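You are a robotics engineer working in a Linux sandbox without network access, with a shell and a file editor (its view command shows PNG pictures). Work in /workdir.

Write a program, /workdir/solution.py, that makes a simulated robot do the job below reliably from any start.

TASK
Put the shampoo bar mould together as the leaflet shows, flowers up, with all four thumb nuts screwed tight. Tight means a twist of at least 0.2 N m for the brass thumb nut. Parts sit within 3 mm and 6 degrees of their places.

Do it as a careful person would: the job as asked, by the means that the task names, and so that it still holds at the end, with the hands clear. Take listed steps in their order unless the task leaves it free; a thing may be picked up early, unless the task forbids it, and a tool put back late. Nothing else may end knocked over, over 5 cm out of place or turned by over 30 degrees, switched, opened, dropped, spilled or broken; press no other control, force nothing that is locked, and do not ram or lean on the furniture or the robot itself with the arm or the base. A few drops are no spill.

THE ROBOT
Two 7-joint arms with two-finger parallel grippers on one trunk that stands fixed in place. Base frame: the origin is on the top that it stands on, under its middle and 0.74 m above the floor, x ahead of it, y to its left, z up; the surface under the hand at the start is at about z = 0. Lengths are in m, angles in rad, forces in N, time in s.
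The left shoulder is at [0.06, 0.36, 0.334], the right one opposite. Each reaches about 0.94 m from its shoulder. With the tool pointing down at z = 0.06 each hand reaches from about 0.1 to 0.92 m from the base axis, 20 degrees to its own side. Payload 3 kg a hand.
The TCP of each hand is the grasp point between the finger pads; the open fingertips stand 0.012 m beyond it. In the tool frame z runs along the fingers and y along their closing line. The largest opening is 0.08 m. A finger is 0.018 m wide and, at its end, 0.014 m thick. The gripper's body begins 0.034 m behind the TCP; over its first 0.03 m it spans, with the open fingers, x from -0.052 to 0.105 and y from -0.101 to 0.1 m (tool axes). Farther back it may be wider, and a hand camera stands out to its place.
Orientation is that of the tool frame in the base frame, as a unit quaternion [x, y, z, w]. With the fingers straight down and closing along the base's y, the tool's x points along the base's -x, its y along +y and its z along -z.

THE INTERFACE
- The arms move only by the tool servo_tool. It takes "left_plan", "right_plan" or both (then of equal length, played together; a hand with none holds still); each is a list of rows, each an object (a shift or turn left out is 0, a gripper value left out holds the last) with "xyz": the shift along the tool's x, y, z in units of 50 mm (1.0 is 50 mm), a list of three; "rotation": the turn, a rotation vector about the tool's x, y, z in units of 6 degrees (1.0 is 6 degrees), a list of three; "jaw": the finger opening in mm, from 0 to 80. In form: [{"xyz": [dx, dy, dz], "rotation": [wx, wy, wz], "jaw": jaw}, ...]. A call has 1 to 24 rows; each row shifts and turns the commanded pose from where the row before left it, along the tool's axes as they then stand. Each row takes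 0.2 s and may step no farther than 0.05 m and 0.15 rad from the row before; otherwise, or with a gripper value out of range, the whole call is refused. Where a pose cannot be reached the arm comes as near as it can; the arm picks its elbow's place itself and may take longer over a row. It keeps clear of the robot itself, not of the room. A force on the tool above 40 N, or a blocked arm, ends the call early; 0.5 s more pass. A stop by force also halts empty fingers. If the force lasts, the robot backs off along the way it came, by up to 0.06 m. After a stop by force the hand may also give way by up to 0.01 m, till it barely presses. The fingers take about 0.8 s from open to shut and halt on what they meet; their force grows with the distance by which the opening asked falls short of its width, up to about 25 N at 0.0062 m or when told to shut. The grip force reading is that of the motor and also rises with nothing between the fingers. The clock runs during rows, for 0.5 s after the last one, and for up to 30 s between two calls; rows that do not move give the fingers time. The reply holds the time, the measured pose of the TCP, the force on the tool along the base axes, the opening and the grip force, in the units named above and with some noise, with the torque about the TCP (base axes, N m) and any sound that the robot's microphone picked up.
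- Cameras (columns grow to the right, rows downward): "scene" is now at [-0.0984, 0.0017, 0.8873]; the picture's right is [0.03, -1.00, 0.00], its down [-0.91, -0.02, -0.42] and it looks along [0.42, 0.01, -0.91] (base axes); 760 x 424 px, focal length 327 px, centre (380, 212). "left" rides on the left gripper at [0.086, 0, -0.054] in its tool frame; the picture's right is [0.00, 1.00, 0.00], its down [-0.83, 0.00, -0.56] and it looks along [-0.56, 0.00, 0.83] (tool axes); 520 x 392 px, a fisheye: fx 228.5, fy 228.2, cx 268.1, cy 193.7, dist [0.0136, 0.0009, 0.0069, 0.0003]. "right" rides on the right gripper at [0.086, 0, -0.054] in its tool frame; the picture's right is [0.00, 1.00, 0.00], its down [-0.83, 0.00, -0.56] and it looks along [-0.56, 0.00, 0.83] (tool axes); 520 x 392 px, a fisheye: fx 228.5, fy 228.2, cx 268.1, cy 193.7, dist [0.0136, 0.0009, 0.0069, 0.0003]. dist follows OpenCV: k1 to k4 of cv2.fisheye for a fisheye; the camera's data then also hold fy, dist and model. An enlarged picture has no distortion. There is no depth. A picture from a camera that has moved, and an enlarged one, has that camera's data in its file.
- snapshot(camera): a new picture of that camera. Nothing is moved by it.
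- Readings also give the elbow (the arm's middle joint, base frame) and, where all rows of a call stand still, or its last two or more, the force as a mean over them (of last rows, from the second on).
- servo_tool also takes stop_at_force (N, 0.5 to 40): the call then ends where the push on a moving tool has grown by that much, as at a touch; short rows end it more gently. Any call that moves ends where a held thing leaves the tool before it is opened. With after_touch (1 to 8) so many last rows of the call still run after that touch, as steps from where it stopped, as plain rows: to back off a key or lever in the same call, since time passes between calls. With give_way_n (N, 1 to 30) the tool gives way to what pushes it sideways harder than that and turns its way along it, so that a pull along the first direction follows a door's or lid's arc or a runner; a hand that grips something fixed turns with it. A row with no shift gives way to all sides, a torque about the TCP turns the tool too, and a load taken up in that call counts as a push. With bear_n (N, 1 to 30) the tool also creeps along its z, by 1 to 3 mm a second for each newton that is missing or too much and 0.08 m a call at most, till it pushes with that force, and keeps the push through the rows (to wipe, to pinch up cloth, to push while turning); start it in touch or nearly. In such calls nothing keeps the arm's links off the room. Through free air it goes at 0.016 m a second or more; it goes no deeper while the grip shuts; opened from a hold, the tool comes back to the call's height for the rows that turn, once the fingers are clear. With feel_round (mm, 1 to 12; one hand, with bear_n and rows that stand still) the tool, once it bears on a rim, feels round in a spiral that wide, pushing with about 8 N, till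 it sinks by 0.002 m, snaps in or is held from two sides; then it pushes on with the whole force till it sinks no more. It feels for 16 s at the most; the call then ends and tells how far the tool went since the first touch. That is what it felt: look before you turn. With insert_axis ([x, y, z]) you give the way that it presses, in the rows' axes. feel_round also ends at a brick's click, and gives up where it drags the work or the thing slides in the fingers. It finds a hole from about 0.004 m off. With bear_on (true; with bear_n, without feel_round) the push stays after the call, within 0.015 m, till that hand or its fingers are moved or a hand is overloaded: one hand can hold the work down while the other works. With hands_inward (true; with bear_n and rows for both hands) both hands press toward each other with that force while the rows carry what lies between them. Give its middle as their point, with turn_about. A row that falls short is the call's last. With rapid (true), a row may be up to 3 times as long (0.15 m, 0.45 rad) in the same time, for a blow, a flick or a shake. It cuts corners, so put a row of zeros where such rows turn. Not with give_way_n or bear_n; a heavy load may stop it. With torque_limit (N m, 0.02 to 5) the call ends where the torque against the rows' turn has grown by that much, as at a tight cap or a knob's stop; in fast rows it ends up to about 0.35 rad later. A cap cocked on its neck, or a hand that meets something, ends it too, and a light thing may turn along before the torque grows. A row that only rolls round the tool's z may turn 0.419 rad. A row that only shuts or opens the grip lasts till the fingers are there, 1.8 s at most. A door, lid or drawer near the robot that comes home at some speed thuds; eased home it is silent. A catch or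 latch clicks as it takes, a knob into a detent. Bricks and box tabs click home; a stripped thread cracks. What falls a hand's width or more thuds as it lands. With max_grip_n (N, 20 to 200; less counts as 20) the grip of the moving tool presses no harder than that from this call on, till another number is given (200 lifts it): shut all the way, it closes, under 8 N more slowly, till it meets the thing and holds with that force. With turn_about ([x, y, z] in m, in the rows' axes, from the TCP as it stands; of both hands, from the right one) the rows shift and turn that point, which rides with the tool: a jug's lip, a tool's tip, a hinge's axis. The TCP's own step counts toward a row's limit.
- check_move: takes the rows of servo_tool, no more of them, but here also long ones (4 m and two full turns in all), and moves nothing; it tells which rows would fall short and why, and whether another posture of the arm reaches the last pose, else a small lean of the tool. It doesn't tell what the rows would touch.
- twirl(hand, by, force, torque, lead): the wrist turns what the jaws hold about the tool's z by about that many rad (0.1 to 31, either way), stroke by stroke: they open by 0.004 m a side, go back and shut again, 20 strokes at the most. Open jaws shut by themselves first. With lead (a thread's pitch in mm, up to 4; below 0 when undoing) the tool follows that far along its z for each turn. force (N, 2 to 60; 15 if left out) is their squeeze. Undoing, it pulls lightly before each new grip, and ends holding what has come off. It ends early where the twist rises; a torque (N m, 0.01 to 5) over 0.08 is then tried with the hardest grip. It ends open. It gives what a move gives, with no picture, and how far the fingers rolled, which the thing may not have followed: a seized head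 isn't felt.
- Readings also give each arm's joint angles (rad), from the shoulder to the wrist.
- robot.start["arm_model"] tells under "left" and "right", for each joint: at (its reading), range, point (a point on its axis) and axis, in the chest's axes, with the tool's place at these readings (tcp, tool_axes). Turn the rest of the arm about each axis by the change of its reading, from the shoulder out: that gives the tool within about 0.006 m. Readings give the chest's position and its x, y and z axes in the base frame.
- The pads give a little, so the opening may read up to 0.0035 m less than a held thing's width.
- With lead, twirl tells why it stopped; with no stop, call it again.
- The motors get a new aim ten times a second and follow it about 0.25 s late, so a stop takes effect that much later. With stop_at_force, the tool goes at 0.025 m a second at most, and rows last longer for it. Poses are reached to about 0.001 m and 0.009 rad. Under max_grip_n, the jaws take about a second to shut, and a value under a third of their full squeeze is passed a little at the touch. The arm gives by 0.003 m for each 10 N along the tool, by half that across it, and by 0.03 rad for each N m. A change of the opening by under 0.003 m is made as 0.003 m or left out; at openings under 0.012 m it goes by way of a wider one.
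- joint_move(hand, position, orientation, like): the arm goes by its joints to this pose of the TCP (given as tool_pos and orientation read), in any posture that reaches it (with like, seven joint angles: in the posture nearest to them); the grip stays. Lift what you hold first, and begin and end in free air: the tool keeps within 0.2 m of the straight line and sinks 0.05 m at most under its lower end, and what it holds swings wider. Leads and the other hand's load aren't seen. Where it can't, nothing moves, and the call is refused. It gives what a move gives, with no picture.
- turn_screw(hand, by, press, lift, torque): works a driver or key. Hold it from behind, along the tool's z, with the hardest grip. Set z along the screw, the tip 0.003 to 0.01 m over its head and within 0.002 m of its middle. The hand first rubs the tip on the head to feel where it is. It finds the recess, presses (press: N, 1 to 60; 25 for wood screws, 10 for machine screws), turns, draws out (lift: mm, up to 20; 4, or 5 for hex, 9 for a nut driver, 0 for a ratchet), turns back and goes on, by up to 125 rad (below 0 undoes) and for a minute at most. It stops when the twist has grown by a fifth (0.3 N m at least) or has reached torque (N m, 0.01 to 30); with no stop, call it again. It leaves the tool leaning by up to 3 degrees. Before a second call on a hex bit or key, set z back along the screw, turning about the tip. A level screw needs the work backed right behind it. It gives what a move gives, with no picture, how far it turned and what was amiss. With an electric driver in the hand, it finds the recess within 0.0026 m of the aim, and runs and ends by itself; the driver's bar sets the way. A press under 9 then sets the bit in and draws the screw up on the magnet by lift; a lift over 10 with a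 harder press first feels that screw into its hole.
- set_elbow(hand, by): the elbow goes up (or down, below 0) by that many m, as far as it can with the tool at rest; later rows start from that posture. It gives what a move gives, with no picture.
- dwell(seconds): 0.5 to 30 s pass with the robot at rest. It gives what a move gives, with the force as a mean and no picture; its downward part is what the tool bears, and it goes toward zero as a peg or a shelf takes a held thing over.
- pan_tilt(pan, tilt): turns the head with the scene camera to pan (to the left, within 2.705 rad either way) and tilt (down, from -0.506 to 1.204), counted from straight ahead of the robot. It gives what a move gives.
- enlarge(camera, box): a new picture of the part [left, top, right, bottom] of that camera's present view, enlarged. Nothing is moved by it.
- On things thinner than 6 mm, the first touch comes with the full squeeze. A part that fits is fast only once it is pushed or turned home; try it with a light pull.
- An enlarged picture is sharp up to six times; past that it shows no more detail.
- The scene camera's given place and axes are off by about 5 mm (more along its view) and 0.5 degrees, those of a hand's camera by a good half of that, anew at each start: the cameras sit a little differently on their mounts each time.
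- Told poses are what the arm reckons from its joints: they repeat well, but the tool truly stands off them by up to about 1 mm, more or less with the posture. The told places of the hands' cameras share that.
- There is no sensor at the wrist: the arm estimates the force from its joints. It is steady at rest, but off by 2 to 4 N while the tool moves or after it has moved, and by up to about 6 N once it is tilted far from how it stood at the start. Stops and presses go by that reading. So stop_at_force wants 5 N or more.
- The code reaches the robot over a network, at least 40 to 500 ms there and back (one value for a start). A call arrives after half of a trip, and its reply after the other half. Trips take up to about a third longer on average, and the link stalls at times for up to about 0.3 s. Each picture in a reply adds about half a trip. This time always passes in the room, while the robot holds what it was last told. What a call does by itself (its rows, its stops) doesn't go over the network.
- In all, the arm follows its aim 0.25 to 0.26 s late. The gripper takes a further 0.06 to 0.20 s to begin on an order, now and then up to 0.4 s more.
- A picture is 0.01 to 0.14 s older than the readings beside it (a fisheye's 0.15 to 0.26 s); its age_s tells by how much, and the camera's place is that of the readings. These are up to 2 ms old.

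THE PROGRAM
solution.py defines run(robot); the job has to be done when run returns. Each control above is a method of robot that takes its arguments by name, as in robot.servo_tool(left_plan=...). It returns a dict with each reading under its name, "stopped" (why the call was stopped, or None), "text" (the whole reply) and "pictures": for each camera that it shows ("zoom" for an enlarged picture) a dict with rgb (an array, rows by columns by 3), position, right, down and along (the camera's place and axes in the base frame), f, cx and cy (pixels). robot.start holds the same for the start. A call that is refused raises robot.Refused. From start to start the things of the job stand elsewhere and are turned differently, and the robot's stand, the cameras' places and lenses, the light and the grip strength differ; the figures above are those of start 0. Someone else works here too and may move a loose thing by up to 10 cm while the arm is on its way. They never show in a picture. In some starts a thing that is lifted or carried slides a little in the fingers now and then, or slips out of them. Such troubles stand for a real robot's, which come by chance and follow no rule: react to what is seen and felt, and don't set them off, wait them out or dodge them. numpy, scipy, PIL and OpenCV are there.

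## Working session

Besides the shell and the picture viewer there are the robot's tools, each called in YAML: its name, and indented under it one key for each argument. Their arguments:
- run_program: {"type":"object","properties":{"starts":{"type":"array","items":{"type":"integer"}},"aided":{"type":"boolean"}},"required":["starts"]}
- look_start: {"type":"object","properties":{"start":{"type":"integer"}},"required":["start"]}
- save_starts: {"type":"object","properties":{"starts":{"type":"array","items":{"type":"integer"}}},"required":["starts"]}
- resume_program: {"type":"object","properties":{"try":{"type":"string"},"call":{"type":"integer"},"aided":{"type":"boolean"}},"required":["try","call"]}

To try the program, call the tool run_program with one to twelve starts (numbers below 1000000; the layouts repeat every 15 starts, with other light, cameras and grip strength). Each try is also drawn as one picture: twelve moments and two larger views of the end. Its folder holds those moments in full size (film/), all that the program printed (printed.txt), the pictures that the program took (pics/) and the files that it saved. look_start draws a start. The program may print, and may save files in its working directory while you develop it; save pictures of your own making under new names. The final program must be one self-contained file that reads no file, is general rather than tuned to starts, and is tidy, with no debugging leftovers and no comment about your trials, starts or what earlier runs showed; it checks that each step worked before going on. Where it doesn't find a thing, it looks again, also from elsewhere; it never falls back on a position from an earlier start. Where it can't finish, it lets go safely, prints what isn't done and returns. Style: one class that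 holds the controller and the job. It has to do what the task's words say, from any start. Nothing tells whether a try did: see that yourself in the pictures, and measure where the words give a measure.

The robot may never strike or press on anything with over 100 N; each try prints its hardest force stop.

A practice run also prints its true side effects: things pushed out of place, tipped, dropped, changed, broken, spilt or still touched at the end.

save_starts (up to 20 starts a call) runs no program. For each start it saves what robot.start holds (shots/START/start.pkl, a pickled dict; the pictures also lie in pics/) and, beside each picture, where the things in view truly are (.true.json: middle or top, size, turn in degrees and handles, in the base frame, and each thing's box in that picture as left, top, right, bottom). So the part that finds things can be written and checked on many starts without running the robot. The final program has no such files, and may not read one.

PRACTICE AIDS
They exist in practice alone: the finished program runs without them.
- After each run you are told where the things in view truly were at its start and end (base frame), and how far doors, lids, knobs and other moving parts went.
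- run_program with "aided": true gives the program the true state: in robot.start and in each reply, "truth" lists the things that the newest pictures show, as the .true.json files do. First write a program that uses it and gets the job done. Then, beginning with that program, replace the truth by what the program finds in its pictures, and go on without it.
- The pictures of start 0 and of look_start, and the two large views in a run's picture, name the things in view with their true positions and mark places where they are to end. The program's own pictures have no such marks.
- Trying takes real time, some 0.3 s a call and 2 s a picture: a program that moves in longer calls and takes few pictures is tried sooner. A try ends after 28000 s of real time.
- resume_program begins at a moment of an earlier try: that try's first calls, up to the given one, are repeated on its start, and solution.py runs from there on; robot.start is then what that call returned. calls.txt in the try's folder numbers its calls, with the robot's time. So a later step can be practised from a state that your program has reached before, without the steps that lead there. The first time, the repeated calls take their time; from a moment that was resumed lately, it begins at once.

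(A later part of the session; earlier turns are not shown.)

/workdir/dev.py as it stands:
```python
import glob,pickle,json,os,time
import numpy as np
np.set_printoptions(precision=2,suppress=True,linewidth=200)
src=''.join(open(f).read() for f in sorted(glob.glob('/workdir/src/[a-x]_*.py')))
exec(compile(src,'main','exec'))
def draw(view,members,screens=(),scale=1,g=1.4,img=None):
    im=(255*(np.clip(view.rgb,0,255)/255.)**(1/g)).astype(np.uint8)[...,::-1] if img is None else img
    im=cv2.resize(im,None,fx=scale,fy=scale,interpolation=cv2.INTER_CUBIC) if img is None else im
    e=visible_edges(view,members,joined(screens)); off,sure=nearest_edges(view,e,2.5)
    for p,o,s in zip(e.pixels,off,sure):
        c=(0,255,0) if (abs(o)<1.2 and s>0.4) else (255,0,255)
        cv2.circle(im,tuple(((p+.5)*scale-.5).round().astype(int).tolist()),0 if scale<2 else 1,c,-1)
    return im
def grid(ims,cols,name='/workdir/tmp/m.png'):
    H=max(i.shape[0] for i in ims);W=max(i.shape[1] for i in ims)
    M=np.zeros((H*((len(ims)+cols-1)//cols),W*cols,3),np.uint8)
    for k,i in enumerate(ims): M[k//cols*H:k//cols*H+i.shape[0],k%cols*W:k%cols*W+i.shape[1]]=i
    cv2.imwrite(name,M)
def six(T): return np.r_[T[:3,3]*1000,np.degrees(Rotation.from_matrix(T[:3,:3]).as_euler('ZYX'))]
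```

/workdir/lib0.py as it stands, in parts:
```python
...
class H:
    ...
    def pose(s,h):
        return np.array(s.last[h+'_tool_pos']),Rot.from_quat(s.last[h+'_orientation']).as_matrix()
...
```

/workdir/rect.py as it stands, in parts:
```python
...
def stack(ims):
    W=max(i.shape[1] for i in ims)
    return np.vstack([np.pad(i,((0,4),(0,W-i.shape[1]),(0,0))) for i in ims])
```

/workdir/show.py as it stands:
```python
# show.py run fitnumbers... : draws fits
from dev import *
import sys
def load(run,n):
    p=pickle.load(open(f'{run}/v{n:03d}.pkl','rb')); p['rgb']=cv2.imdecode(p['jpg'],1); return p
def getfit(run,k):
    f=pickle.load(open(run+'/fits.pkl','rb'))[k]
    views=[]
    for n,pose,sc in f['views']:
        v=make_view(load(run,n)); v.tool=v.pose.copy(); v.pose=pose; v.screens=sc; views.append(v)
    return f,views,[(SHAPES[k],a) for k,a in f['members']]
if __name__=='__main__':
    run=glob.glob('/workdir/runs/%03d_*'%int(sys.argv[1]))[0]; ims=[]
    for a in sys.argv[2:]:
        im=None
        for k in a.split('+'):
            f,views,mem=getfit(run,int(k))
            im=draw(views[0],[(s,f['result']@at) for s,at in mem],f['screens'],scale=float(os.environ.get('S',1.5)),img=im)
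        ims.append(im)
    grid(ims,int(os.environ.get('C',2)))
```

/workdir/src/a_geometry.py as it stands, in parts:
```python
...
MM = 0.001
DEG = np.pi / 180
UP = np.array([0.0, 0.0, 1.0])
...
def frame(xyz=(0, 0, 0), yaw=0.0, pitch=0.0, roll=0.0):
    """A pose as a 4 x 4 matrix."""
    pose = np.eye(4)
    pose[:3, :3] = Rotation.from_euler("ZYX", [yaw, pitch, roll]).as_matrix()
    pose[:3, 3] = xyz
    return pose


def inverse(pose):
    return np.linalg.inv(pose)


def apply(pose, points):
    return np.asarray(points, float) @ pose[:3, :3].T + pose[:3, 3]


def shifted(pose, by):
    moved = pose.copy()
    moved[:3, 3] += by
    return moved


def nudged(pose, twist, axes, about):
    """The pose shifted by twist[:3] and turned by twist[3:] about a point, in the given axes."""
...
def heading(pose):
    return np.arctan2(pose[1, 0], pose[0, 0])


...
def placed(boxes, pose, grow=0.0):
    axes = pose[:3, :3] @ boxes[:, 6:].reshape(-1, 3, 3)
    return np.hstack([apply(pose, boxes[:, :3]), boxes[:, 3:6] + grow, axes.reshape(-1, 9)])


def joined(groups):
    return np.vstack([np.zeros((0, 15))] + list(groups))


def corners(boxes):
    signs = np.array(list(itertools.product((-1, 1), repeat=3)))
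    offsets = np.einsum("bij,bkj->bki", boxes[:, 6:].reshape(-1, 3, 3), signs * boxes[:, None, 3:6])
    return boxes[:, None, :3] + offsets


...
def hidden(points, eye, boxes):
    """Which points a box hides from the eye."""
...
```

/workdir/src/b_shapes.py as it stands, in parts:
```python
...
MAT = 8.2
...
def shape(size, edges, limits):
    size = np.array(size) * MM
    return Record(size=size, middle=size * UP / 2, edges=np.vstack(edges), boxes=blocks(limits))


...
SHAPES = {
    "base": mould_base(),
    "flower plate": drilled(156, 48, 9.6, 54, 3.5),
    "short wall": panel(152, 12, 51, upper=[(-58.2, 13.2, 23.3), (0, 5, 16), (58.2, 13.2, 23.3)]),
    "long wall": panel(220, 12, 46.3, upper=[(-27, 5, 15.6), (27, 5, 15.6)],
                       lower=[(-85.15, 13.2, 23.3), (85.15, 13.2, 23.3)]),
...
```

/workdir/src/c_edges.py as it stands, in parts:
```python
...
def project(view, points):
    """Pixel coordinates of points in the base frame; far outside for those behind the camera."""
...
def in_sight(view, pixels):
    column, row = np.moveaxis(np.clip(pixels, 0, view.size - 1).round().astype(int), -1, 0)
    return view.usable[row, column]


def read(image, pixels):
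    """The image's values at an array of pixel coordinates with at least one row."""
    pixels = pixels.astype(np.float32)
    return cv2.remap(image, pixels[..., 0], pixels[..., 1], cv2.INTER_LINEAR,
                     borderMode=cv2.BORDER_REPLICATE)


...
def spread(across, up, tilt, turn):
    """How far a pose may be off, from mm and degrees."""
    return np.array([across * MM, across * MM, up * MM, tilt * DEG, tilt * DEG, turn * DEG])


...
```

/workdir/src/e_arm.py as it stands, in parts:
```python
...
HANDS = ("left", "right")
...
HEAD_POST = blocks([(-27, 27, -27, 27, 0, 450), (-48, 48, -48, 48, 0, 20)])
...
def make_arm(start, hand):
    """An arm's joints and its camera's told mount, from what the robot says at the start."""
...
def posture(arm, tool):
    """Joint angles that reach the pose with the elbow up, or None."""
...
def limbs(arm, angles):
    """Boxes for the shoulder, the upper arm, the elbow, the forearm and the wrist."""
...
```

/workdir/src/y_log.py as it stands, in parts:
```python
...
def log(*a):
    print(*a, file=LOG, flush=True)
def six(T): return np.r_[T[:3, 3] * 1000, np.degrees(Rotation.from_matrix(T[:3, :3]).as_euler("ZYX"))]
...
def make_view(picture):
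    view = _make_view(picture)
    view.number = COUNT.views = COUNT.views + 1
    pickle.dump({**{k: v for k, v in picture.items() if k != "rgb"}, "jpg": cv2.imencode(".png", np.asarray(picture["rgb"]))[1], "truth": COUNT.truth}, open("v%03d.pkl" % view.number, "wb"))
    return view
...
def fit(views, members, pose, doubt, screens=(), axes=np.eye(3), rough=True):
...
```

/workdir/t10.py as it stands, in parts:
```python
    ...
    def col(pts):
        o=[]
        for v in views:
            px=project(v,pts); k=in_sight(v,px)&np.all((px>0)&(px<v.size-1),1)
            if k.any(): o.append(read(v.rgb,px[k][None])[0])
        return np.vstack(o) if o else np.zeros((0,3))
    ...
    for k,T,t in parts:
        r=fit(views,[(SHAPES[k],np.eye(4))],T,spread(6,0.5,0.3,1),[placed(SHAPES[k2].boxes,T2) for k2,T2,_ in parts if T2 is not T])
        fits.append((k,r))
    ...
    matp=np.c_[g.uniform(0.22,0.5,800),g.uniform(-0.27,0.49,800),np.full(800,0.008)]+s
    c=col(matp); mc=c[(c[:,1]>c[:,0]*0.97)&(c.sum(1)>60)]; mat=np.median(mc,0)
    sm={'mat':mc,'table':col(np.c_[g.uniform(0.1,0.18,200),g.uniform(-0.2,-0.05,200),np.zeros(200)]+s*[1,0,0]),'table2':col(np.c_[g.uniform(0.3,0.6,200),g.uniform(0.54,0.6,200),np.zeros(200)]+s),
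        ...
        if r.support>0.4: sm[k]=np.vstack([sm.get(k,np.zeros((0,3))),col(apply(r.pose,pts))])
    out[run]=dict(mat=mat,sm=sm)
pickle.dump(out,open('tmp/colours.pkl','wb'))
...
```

```bash
cd /workdir; python - <<'E'
s=open('t10.py').read()
s=s.replace("    fits=[]\n","""    fits=[]
    G=fit(views,[(SHAPES[k],T) for k,T,t in parts],np.eye(4),spread(12,0.5,0.3,0.5)).pose
    print('G',six(G),end=' ')
    parts=[(k,G@T,t) for k,T,t in parts]
""").replace("spread(6,0.5,0.3,1)","spread(3,0.5,0.3,1)")
s=s.replace("c=col(matp); mc=c[(c[:,1]>c[:,0]*0.97)&(c.sum(1)>60)];","allb=joined([placed(SHAPES[k].boxes,T,0.006) for k,T,t in parts]); matp=matp[~hidden(matp,views[0].pose[:3,3],allb)&((matp[:,0]>0.3)|(matp[:,1]<0.15))]; mc=col(matp);")
s=s.replace("out[run]=dict(mat=mat,sm=sm)","out[run]=dict(mat=mat,sm=sm,fits=[(k,r.pose) for k,r in fits],truth=[t for _,_,t in parts],G=G)")
open('t10.py','w').write(s)
E
python t10.py
```

```text
G [ -1.39 -11.07   4.7   -0.41  -0.13  -0.74] 106 16 bias [ 0.06 -0.08] maxdev [0.71 0.51] sup 0.92 0.97 0.77 0.85 0.84 0.76 0.97 0.82 0.85 0.86 0.90 0.92 0.46 0.75 0.78 0.88
G [-5.78 -0.5   3.78 -0.26 -0.04  0.1 ] 107 16 bias [ 0.02 -0.04] maxdev [1.13 0.95] sup 0.96 0.97 0.79 0.89 0.84 0.82 0.96 0.77 0.88 0.86 0.89 0.94 0.84 0.95 0.68 0.79
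G [ 7.63  4.55  1.15  0.4  -0.44  0.22] 108 16 bias [ 0.08 -0.13] maxdev [0.56 0.56] sup 0.89 0.93 0.67 0.89 0.83 0.76 0.96 0.76 0.82 0.87 0.74 0.89 0.81 0.77 0.73 0.77
G [ 0.88  1.85 -2.46 -0.21  0.01 -0.15] 109 16 bias [ 0.04 -0.03] maxdev [3.   1.78] sup 0.93 0.99 0.86 0.92 0.90 0.84 0.98 0.88 0.90 0.92 0.93 0.93 0.94 0.80 0.84 0.73
G [ 0.27 -1.36 -1.51 -0.14 -0.06 -0.77] 111 16 bias [-0.72  3.51] maxdev [3.39 4.51] sup 0.83 0.99 0.83 0.88 0.86 0.47 0.98 0.84 0.87 0.48 0.83 0.89 0.80 0.75 0.79 0.78
G [ 0.05 -5.73 -2.98  0.36  0.25 -0.2 ] 112 16 bias [0.1  0.03] maxdev [1.42 2.38] sup 0.89 0.96 0.73 0.85 0.86 0.79 0.97 0.79 0.80 0.84 0.81 0.90 0.74 0.83 0.67 0.76
G [17.4   7.8  -3.01 -0.02 -1.06  0.6 ] 113 16 bias [-0.12 -1.66] maxdev [2.72 1.71] sup 0.97 0.99 0.85 0.93 0.91 0.88 0.90 0.87 0.91 0.92 0.87 0.93 0.89 0.89 0.19 0.85
G [ 6.16  2.66 -0.28  0.26 -0.46  0.25] 114 16 bias [ 0.11 -0.02] maxdev [0.91 1.27] sup 0.94 0.98 0.77 0.87 0.88 0.89 0.97 0.82 0.86 0.88 0.77 0.94 0.91 0.82 0.84 0.84
G [ 2.95 -1.81 -1.04  0.11  0.35 -0.12] 115 16 bias [ 0.06 -0.01] maxdev [2.12 3.34] sup 0.90 0.95 0.69 0.82 0.85 0.79 0.82 0.77 0.78 0.84 0.82 0.90 0.74 0.81 0.66 0.75
G [ 2.67  4.47 -4.63 -0.01  0.04  0.01] 116 16 bias [-0.02 -0.01] maxdev [0.71 0.79] sup 0.89 0.97 0.77 0.86 0.85 0.85 0.97 0.82 0.83 0.86 0.82 0.91 0.74 0.78 0.68 0.82
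G [-0.97  0.41  1.38  0.32  0.06 -0.03] 117 16 bias [ 0.07 -0.05] maxdev [0.58 1.46] sup 0.93 0.98 0.76 0.85 0.86 0.92 0.95 0.79 0.83 0.87 0.84 0.93 0.81 0.78 0.54 0.81
G [ 3.56 -2.13 -1.16 -0.15 -0.1  -0.21] 119 16 bias [ 0.06 -0.02] maxdev [2.67 4.66] sup 0.94 0.98 0.84 0.91 0.90 0.46 0.98 0.87 0.90 0.91 0.98 0.92 0.86 0.66 0.81 0.87
mat [(72, 74, 63), (65, 63, 52), (75, 78, 65), (70, 68, 55), (76, 69, 52), (72, 68, 53), (65, 65, 51), (74, 74, 58), (51, 50, 38), (77, 74, 58), (64, 60, 46), (76, 75, 62)]
mat            [-0.  0. -0.] min [-0.   -0.01 -0.  ] max [0.   0.02 0.  ] within [0.01 0.02 0.2 ]
table          [ 0.18 -0.13  0.26] min [ 0.17 -0.15  0.18] max [ 0.19 -0.11  0.41] within [0.01 0.02 0.09]
table2         [ 0.17 -0.11  0.56] min [ 0.15 -0.13  0.5 ] max [ 0.18 -0.08  0.7 ] within [0.01 0.02 0.06]
table3         [ 0.19 -0.16  0.19] min [ 0.18 -0.17  0.16] max [ 0.2  -0.14  0.23] within [0.01 0.03 0.1 ]
leaflet        [0.09 0.05 0.29] min [0.08 0.04 0.21] max [0.1  0.09 0.41] within [0.09 0.14 0.35]
base           [ 0.35 -0.31  0.19] min [ 0.34 -0.33  0.1 ] max [ 0.36 -0.27  0.27] within [0.02 0.04 0.08]
flower plate   [0.58 0.19 0.05] min [ 0.57  0.17 -0.  ] max [0.59 0.21 0.16] within [0.08 0.02 0.1 ]
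short wall     [ 0.39 -0.18 -0.61] min [ 0.36 -0.21 -0.68] max [ 0.41 -0.14 -0.47] within [0.02 0.03 0.05]
long wall      [ 0.38 -0.35  0.13] min [ 0.36 -0.37  0.05] max [ 0.38 -0.32  0.23] within [0.02 0.05 0.09]
short divider  [0.08 0.05 0.55] min [0.07 0.01 0.19] max [0.1  0.08 0.68] within [0.01 0.01 0.06]
clamp bar      [ 0.13 -0.01  0.25] min [ 0.11 -0.03  0.17] max [0.14 0.02 0.56] within [0.01 0.01 0.1 ]
long divider   [0.08 0.06 0.65] min [0.06 0.04 0.58] max [0.09 0.09 0.76] within [0.01 0.01 0.08]
thumb nut      [ 0.39 -1.33 -0.28] min [ 0.38 -1.44 -0.37] max [ 0.41 -1.19 -0.17] within [0.02 0.23 0.09]
```

```bash
cd /workdir; cat > t11.py <<'E'
from show import *
ims=[]
for run,n in [(109,9),(112,9),(119,11),(111,9),(114,9),(119,9)]:
    p=load('runs/014_start%d'%run,n); im=(255*(p['rgb']/255.)**(1/1.4)).astype(np.uint8)[...,::-1]
    print(run,[(t['name'],t['centre'],t['yaw'],t['tilt'],t['foot_top_z']) for t in p['truth'] if t['tilt']>3])
    ims.append(np.ascontiguousarray(im))
grid(ims,3)
E
python t11.py
```

```text
109 [('brass thumb nut', [0.199, -0.169, 0.01], 154.0, 38, [-0.005, 0.025])]
112 [('brass thumb nut', [0.311, -0.299, 0.009], -103.0, 16, [-0.002, 0.02])]
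119 [('clamp bar', [0.416, 0.516, 0.013], -10.0, 16, [0.0, 0.025]), ('brass thumb nut', [0.198, -0.152, 0.009], 90.0, 15, [-0.001, 0.019])]
111 [('clamp bar', [0.435, 0.521, 0.01], 0.0, 26, [0.0, 0.02])]
114 [('clamp bar', [0.356, 0.516, 0.013], 51.0, 6, [0.0, 0.027])]
119 [('clamp bar', [0.416, 0.516, 0.013], -10.0, 16, [0.0, 0.025]), ('brass thumb nut', [0.198, -0.152, 0.009], 90.0, 15, [-0.001, 0.019])]
```

View /workdir/tmp/m.png

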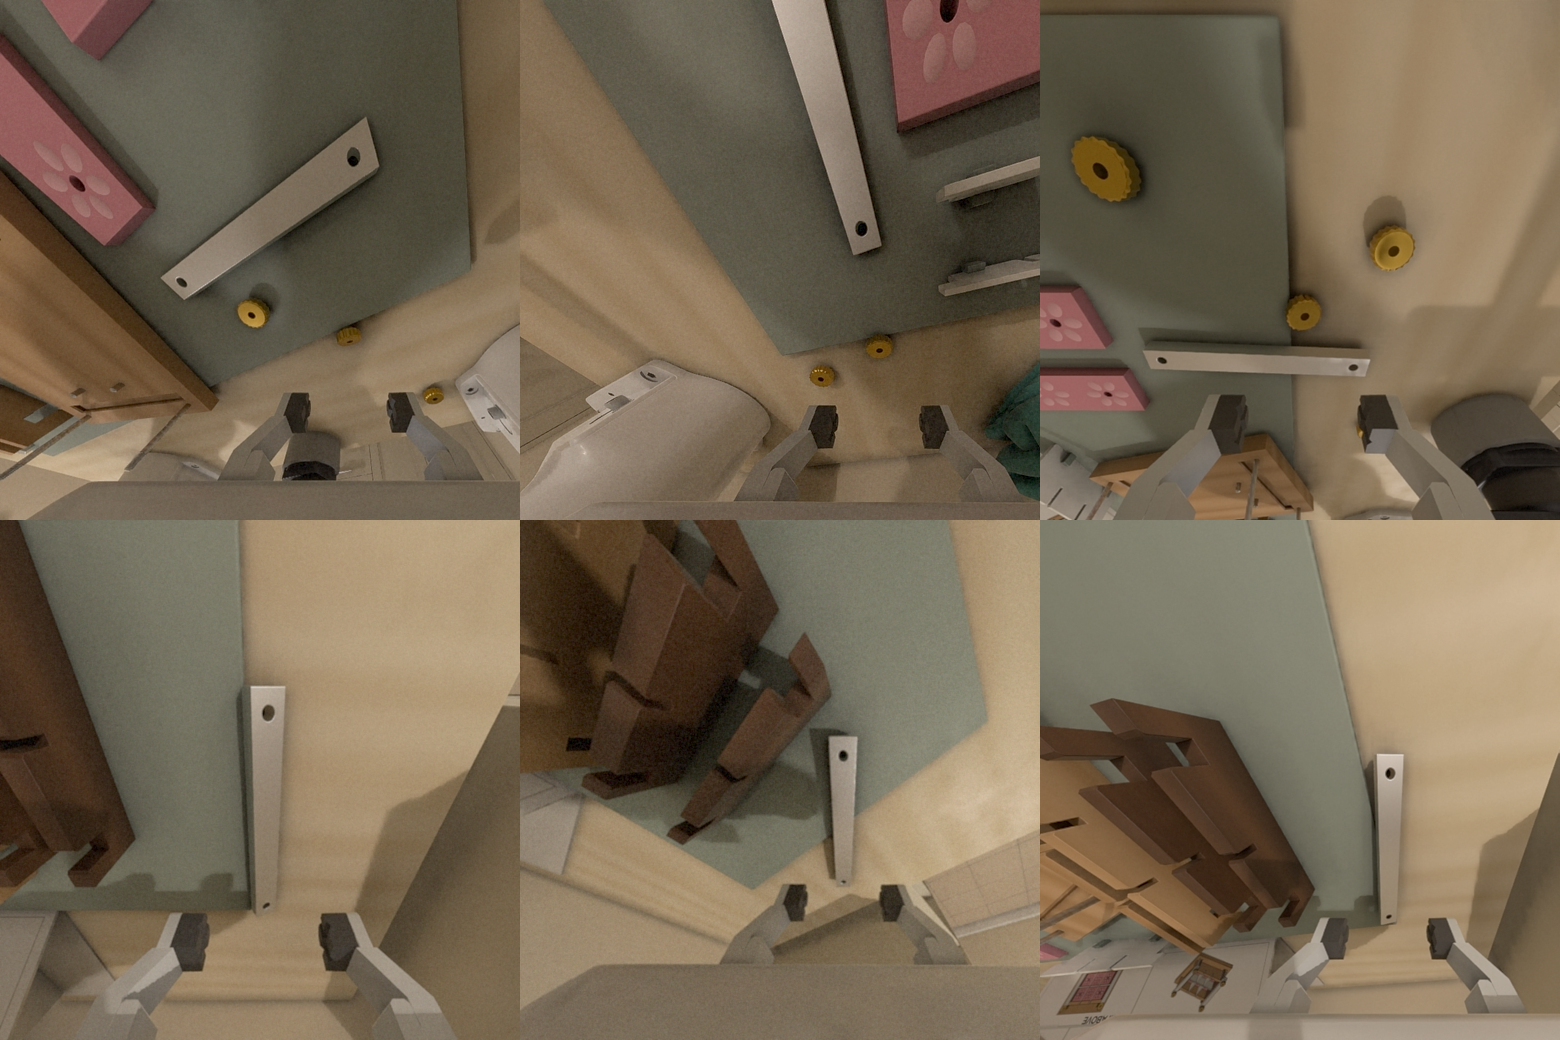

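```bash
cd /workdir; cat > src/d_search.py <<'E'


# ---------------------------------------------------------------- finding things by colour
# A colour is log(red / green), log(blue / green) and log(green), each less that of the mat.

CELL = 2 * MM
BENCH = np.stack(np.meshgrid(np.arange(-0.02, 0.64, CELL), np.arange(-0.56, 0.66, CELL),
                             indexing="ij"), -1)
COLOURS = {
    "mat": ((0.0, 0.0, -0.05), (0.025, 0.04, 0.4)),
    "table": ((0.18, -0.14, 0.3), (0.03, 0.05, 0.4)),
    "light wood": ((0.37, -0.35, 0.0), (0.05, 0.08, 0.4)),
    "dark wood": ((0.39, -0.18, -0.75), (0.07, 0.09, 0.35)),
    "pink": ((0.58, 0.19, 0.0), (0.12, 0.08, 0.4)),
    "pale": ((0.105, 0.025, 0.35), (0.04, 0.045, 0.4)),
    "brass": ((0.39, -1.25, -0.3), (0.1, 0.3, 0.5)),
}
PAINT = {"base": "light wood", "flower plate": "pink", "short wall": "dark wood",
         "long wall": "light wood", "thumb nut": "brass", "clamp bar": "pale",
         "long divider": "pale", "short divider": "pale", "leaflet": "pale"}


def colours_at(views, points):
    """The colour that one camera's views show at a grid of points; NaN where none shows it."""
    total, count = np.zeros(points.shape, np.float32), np.zeros(points.shape[:2] + (1,), np.float32)
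    for view in views:
        pixels = project(view, points)
        shown = np.all((pixels > 0) & (pixels < view.size - 1), axis=-1) & in_sight(view, pixels)
        total += read(view.rgb, pixels) * shown[..., None]
        count += shown[..., None]
    red, green, blue = np.moveaxis(np.log(total / np.where(count > 0, count, np.nan) + 4), -1, 0)
    return np.stack([red - green, blue - green, green], -1)


def level(height):
    return np.dstack([BENCH, np.full(BENCH.shape[:2], height)])


def mat_colour(views):
    """The mat's colour in these views: that of the greenest of the large surfaces."""
    colours = colours_at(views, level(MAT * MM)[::3, ::3]).reshape(-1, 3)
    colours = colours[np.isfinite(colours[:, 0])]
    seeds = colours[::len(colours) // 400 + 1]
    alike = np.all(np.abs(seeds[:, None, :2] - colours[:, :2]) < (0.025, 0.05), axis=2)
    counts = alike.sum(1)
    large = counts > 0.15 * counts.max()
    greenest = large & (seeds[:, 0] < seeds[large, 0].min() + 0.04)
    return np.median(colours[alike[np.argmax(counts * greenest)]], axis=0)


def materials(colours):
    """For each name in COLOURS, how likely each of the colours is to show it."""
    likely = {name: np.exp(-0.5 * (((np.nan_to_num(colours, nan=9) - mean) / width) ** 2).sum(-1))
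              for name, (mean, width) in COLOURS.items()}
    total = sum(likely.values()) + 0.002
    return {name: (value / total).astype(np.float32) for name, value in likely.items()}


def make_sight(views):
    """One camera's views of the bench, with maps of the materials at any height."""
    mat = mat_colour(views)

    def at(points):
        return materials(colours_at(views, points) - mat)

    return Record(views=views, at=at, chart=functools.cache(lambda height: at(level(height))))


def find_mat(sight):
    """The mat's pose and size, or None."""
    area = cv2.morphologyEx((sight.chart(MAT * MM)["mat"] > 0.5).astype(np.uint8), cv2.MORPH_OPEN,
                            np.ones((7, 7)))
    if area.mean() < 0.03:
        return None
    centre, size, angle = cv2.minAreaRect((BENCH[area > 0] / MM).astype(np.float32))
    return Record(pose=frame([*np.array(centre) * MM, 0], angle * DEG), half=np.array(size) * MM / 2)


def matches(chart, size, count):
    """The level poses where a rectangle of this size covers the chart best and stands out of it."""
    half, border = np.array(size[:2]) / 2, 6 * MM
    reach = int((np.linalg.norm(half) + 2 * border) / CELL)
    offsets = np.stack(np.mgrid[-reach:reach + 1, -reach:reach + 1], -1) * CELL
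    padded = np.pad(chart, reach)
    yaws = np.arange(0, np.pi, 3 * DEG if half[0] > 20 * MM else np.pi)
    best, best_yaw = np.full(chart.shape, -1.0), np.zeros(chart.shape)
    for yaw in yaws:
        outside = (np.abs(offsets @ frame(yaw=yaw)[:2, :2]) - half).max(-1)
        inside = np.clip(0.5 - outside / CELL, 0, 1)
        ring = (outside > CELL) & (outside < CELL + border)
        kernel = (inside / inside.sum() - 0.7 * ring / ring.sum()).astype(np.float32)
        score = cv2.matchTemplate(padded, kernel, cv2.TM_CCORR)
        best, best_yaw = np.maximum(score, best), np.where(score > best, yaw, best_yaw)
    poses = []
    while len(poses) < count and best.max() > 0.2:
        cell = np.unravel_index(best.argmax(), best.shape)
        poses.append(frame([*BENCH[cell], 0], best_yaw[cell]))
        local = np.abs((BENCH - BENCH[cell]) @ poses[-1][:2, :2])
        best[np.all(local < np.maximum(half, 9 * MM), axis=-1)] = -1
    return poses


def resting_poses(form, pose, mat):
    """How a thing may rest at this place: on the mat, on the table or tipped over the mat's edge."""
    centre = apply(pose, form.middle)
    local = apply(inverse(mat.pose), centre)[:2]
    side = np.argmax(np.abs(local) - mat.half)
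    beyond, outward = abs(local[side]) - mat.half[side], np.sign(local[side]) * mat.pose[:3, side]
    flat = frame(centre * [1, 1, 0], heading(pose))
    extent = (corners(placed(form.boxes, flat)) @ outward).max() - centre @ outward
    margin, poses = 6 * MM, []
    if beyond < margin:
        poses.append(shifted(flat, MAT * MM * UP))
    if beyond > extent - margin:
        poses.append(flat)
    if -margin < beyond < extent + margin:
        tilt = np.arcsin(min(MAT * MM / (extent + np.clip(beyond, MM, extent)), 0.65))
        tipped = nudged(flat, np.r_[0, 0, 0, tilt * np.cross(UP, outward)], np.eye(3),
                        apply(flat, form.middle))
        poses.append(shifted(tipped, -corners(placed(form.boxes, tipped))[..., 2].min() * UP))
    return poses


def tilt_of(pose):
    return np.arccos(min(pose[2, 2], 1))


def fit_resting(views, form, pose, mat, across, screens):
    """The best fit of a thing that lies about near this pose."""
    fits = []
    for start in resting_poses(form, pose, mat):
        tipped = tilt_of(start) > 0.1 * DEG
        doubt = spread(across, 1 if tipped else 0.4, tilt_of(start) / DEG / 6 + 0.4, 2)
        fits.append(fit(views, [(form, np.eye(4))], start, doubt, screens))
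    return max(fits, key=lambda found: found.support)


def paint_share(sight, kind, pose):
    """The share of a thing's top that shows its colour at this pose."""
    form = SHAPES[kind]
    shares = np.stack(np.mgrid[-0.4:0.4:9j, -0.3:0.3:3j, 1:1:1j], -1)[:, :, 0]
    return sight.at(apply(pose, shares * form.size))[PAINT[kind]].mean()


def find_things(sight, kind, count, mat, screens):
    """The likeliest fits of a kind of thing on the bench, with a score each."""
    form = SHAPES[kind]
    foot = sight.chart(MAT * MM)
    top = sight.chart(round(MAT * MM + form.size[2] - MM, 3))
    chart = np.minimum(top[PAINT[kind]], 1 - foot["mat"] - foot["table"])
    fits = [fit_resting(sight.views, form, pose, mat, 3, screens)
            for pose in matches(chart, form.size, count)]
    return [Record(kind=kind, pose=found.pose, support=found.support, amount=found.amount,
                   paint=paint_share(sight, kind, found.pose)) for found in fits]
E
cat > t12.py <<'E'
from show import *
import sys
C=pickle.load(open('tmp/colours.pkl','rb'))
st=pickle.load(open('shots/0/start.pkl','rb'))
arms={h:make_arm(st,h) for h in HANDS}
robot=[HEAD_POST]+[limbs(a,posture(a,a.rest)) for a in arms.values()]+[a.pedestal for a in arms.values()]
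for run in sorted(glob.glob('runs/014_*')):
    if sys.argv[1:] and run[-3:] not in sys.argv[1:]: continue
    T=time.time()
    views=[make_view(load(run,n)) for n in range(2,6)]
    G=C[run]['G']
    for v in views: v.pose=inverse(G)@v.pose
    true=[(k,inverse(G)@p) for k,p in C[run]['fits']]
    s=make_sight(views); mat=find_mat(s)
    print(run[-3:],'mat',six(mat.pose)[[0,1,3]],mat.half*2000, np.exp(mat_colour(views)[2])-4, C[run]['mat'])
    for kind in PAINT:
        if kind=='leaflet': continue
        n=sum(k==kind for k,_ in true)
        f=find_things(s,kind,n+3,mat,robot); o=[]
        for r in f:
            d=min(np.linalg.norm((r.pose-p)[:2,3]) for k,p in true if k==kind)*1000
            o.append('%s%.0f:%.2f/%.0f/%.2f%s'%('' if d<4 else '*',d,r.support,r.amount,r.paint,' t%.0f'%(tilt_of(r.pose)/DEG) if tilt_of(r.pose)>0.04 else ''))
        print('   %-13s'%kind,' '.join(o))
    print('   %.1fs'%(time.time()-T))
E
python t12.py 106 108 109 119
```

```text
106 mat [367. 110.   0.] [318. 796.] 76.31373 [71.55 74.37 63.33]
   base          0:0.92/603/0.97 *110:0.35/464/0.53 *122:0.29/616/0.43 *98:0.28/842/0.32
   flower plate  0:0.97/134/1.00 0:0.97/136/1.00 *59:0.27/250/0.78 *59:0.43/232/0.78 *77:0.21/210/0.55
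   short wall    0:0.77/346/0.74 0:0.82/347/0.75 *32:0.32/373/0.67 *36:0.32/369/0.29 *79:0.30/341/0.42
   long wall     0:0.85/429/0.97 0:0.84/435/0.97 *159:0.38/394/0.97 *251:0.44/326/0.94 *291:0.54/195/0.95
   thumb nut     0:0.76/47/0.90 0:0.85/49/0.89 0:0.82/97/0.87 1:0.00/0/0.53 *398:0.27/96/0.46 *419:0.19/95/0.22 *430:0.21/78/0.22
   clamp bar     0:0.90/478/0.95 0:0.76/319/0.98 *347:0.52/263/1.00 *351:0.33/232/0.96 *383:0.00/0/0.99
   long divider  *606:0.35/118/0.94 *747:0.25/17/0.99 *651:0.19/13/0.88 *487:0.57/88/0.54 t4
   short divider *145:0.55/315/0.98 *881:0.35/124/0.95 *8:0.70/161/1.00 *709:0.44/236/0.13 *436:0.29/18/0.99
   5.1s
108 mat [367. 110.  90.] [796. 318.] 80.812546 [75.23 77.99 65.28]
   base          0:0.89/655/0.93 *118:0.32/512/0.49 t4 *116:0.12/914/0.63 *95:0.17/577/0.48
   flower plate  0:0.94/133/1.00 0:0.96/134/1.00 *58:0.30/246/0.77 *59:0.43/229/0.78 *79:0.22/205/0.55
   short wall    0:0.76/349/0.78 0:0.67/343/0.75 *26:0.16/360/0.73 *79:0.37/277/0.39 *28:0.27/367/0.68
   long wall     0:0.82/435/0.97 0:0.89/359/0.97 *140:0.33/439/0.97 *256:0.43/441/0.93 t7 *227:0.26/333/0.84 t4
   thumb nut     0:0.77/47/0.91 0:0.76/48/0.91 0:0.71/92/0.91 1:0.76/10/0.85 *5:0.35/77/0.72 t47 *8:0.25/49/0.56 *9:0.38/29/0.56
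   clamp bar     *347:0.52/286/0.99 *354:0.33/227/1.00 1:0.76/335/0.97 *442:0.12/38/0.99 0:0.74/472/0.87
   long divider  *610:0.20/69/0.86 *743:0.06/20/0.88 *568:0.13/21/0.91 *693:0.27/21/0.98
   short divider *145:0.54/311/0.93 *881:0.24/73/0.97 *399:0.00/0/0.99 *453:0.01/14/0.98 *10:0.67/159/1.00
   5.0s
109 mat [367. 111.   0.] [318. 798.] 71.57873 [69.69 68.36 54.63]
   base          0:0.93/498/0.97 *111:0.17/622/0.54 *120:0.24/371/0.52 t3 *92:0.33/613/0.65
   flower plate  0:0.99/134/1.00 0:0.98/130/1.00 *54:0.21/268/0.69 *72:0.33/121/0.53 t5 *76:0.23/208/0.55
   short wall    0:0.88/342/0.77 0:0.86/337/0.76 *32:0.34/368/0.73 *38:0.37/373/0.48 *79:0.43/283/0.39
   long wall     0:0.92/424/0.97 0:0.90/428/0.97 *110:0.41/425/0.94 *277:0.33/249/0.97 *230:0.58/156/0.84 t11
   thumb nut     0:0.78/51/0.90 0:0.81/91/0.91 3:0.90/46/0.89 t20 3:0.00/0/0.78 *361:0.29/96/0.53 *414:0.24/51/0.31 *397:0.23/76/0.60
   clamp bar     0:0.93/472/0.95 *345:0.54/272/0.99 0:0.95/290/0.99 *386:0.33/226/1.00 *438:0.17/53/0.99
   long divider  *611:0.34/84/0.92 *567:0.19/21/0.93 *691:0.29/22/0.99 *491:0.00/0/0.95 t4
   short divider *709:0.45/246/0.96 *880:0.37/100/0.97 *143:0.46/313/0.29 *6:0.78/159/1.00 *705:0.50/220/0.98
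   5.1s
119 mat [367. 115.   0.] [318. 806.] 78.721275 [76.22 74.82 61.81]
   base          0:0.94/638/0.97 *91:0.27/663/0.73 *111:0.34/562/0.52 *116:0.24/761/0.53
   flower plate  0:0.98/133/1.00 0:0.98/134/1.00 *59:0.29/247/0.78 *59:0.45/229/0.78 *77:0.21/207/0.55
   short wall    0:0.84/336/0.76 0:0.87/341/0.75 *32:0.34/368/0.68 *79:0.33/339/0.43 *79:0.43/279/0.40
   long wall     1:0.91/422/0.97 0:0.91/416/0.97 *235:0.65/261/0.97 *108:0.66/178/0.96 *145:0.42/382/0.85
   thumb nut     2:0.88/46/0.89 t20 0:0.79/49/0.87 3:0.00/0/0.88 0:0.87/97/0.89 *6:0.38/46/0.51 t24 3:0.81/46/0.89 t26 *353:0.28/96/0.24
   clamp bar     0:0.98/156/0.98 *407:0.51/273/0.98 *337:0.35/220/1.00 *446:0.00/0/0.99 *351:0.00/0/0.98
   long divider  *605:0.48/101/0.93 *346:0.62/144/0.99 *332:0.68/135/0.16 *567:0.20/21/0.95
   short divider *881:0.38/101/0.97 *5:0.76/159/1.00 *399:0.00/0/0.99 *203:0.75/102/0.98 *450:0.05/17/0.98
   4.9s
```

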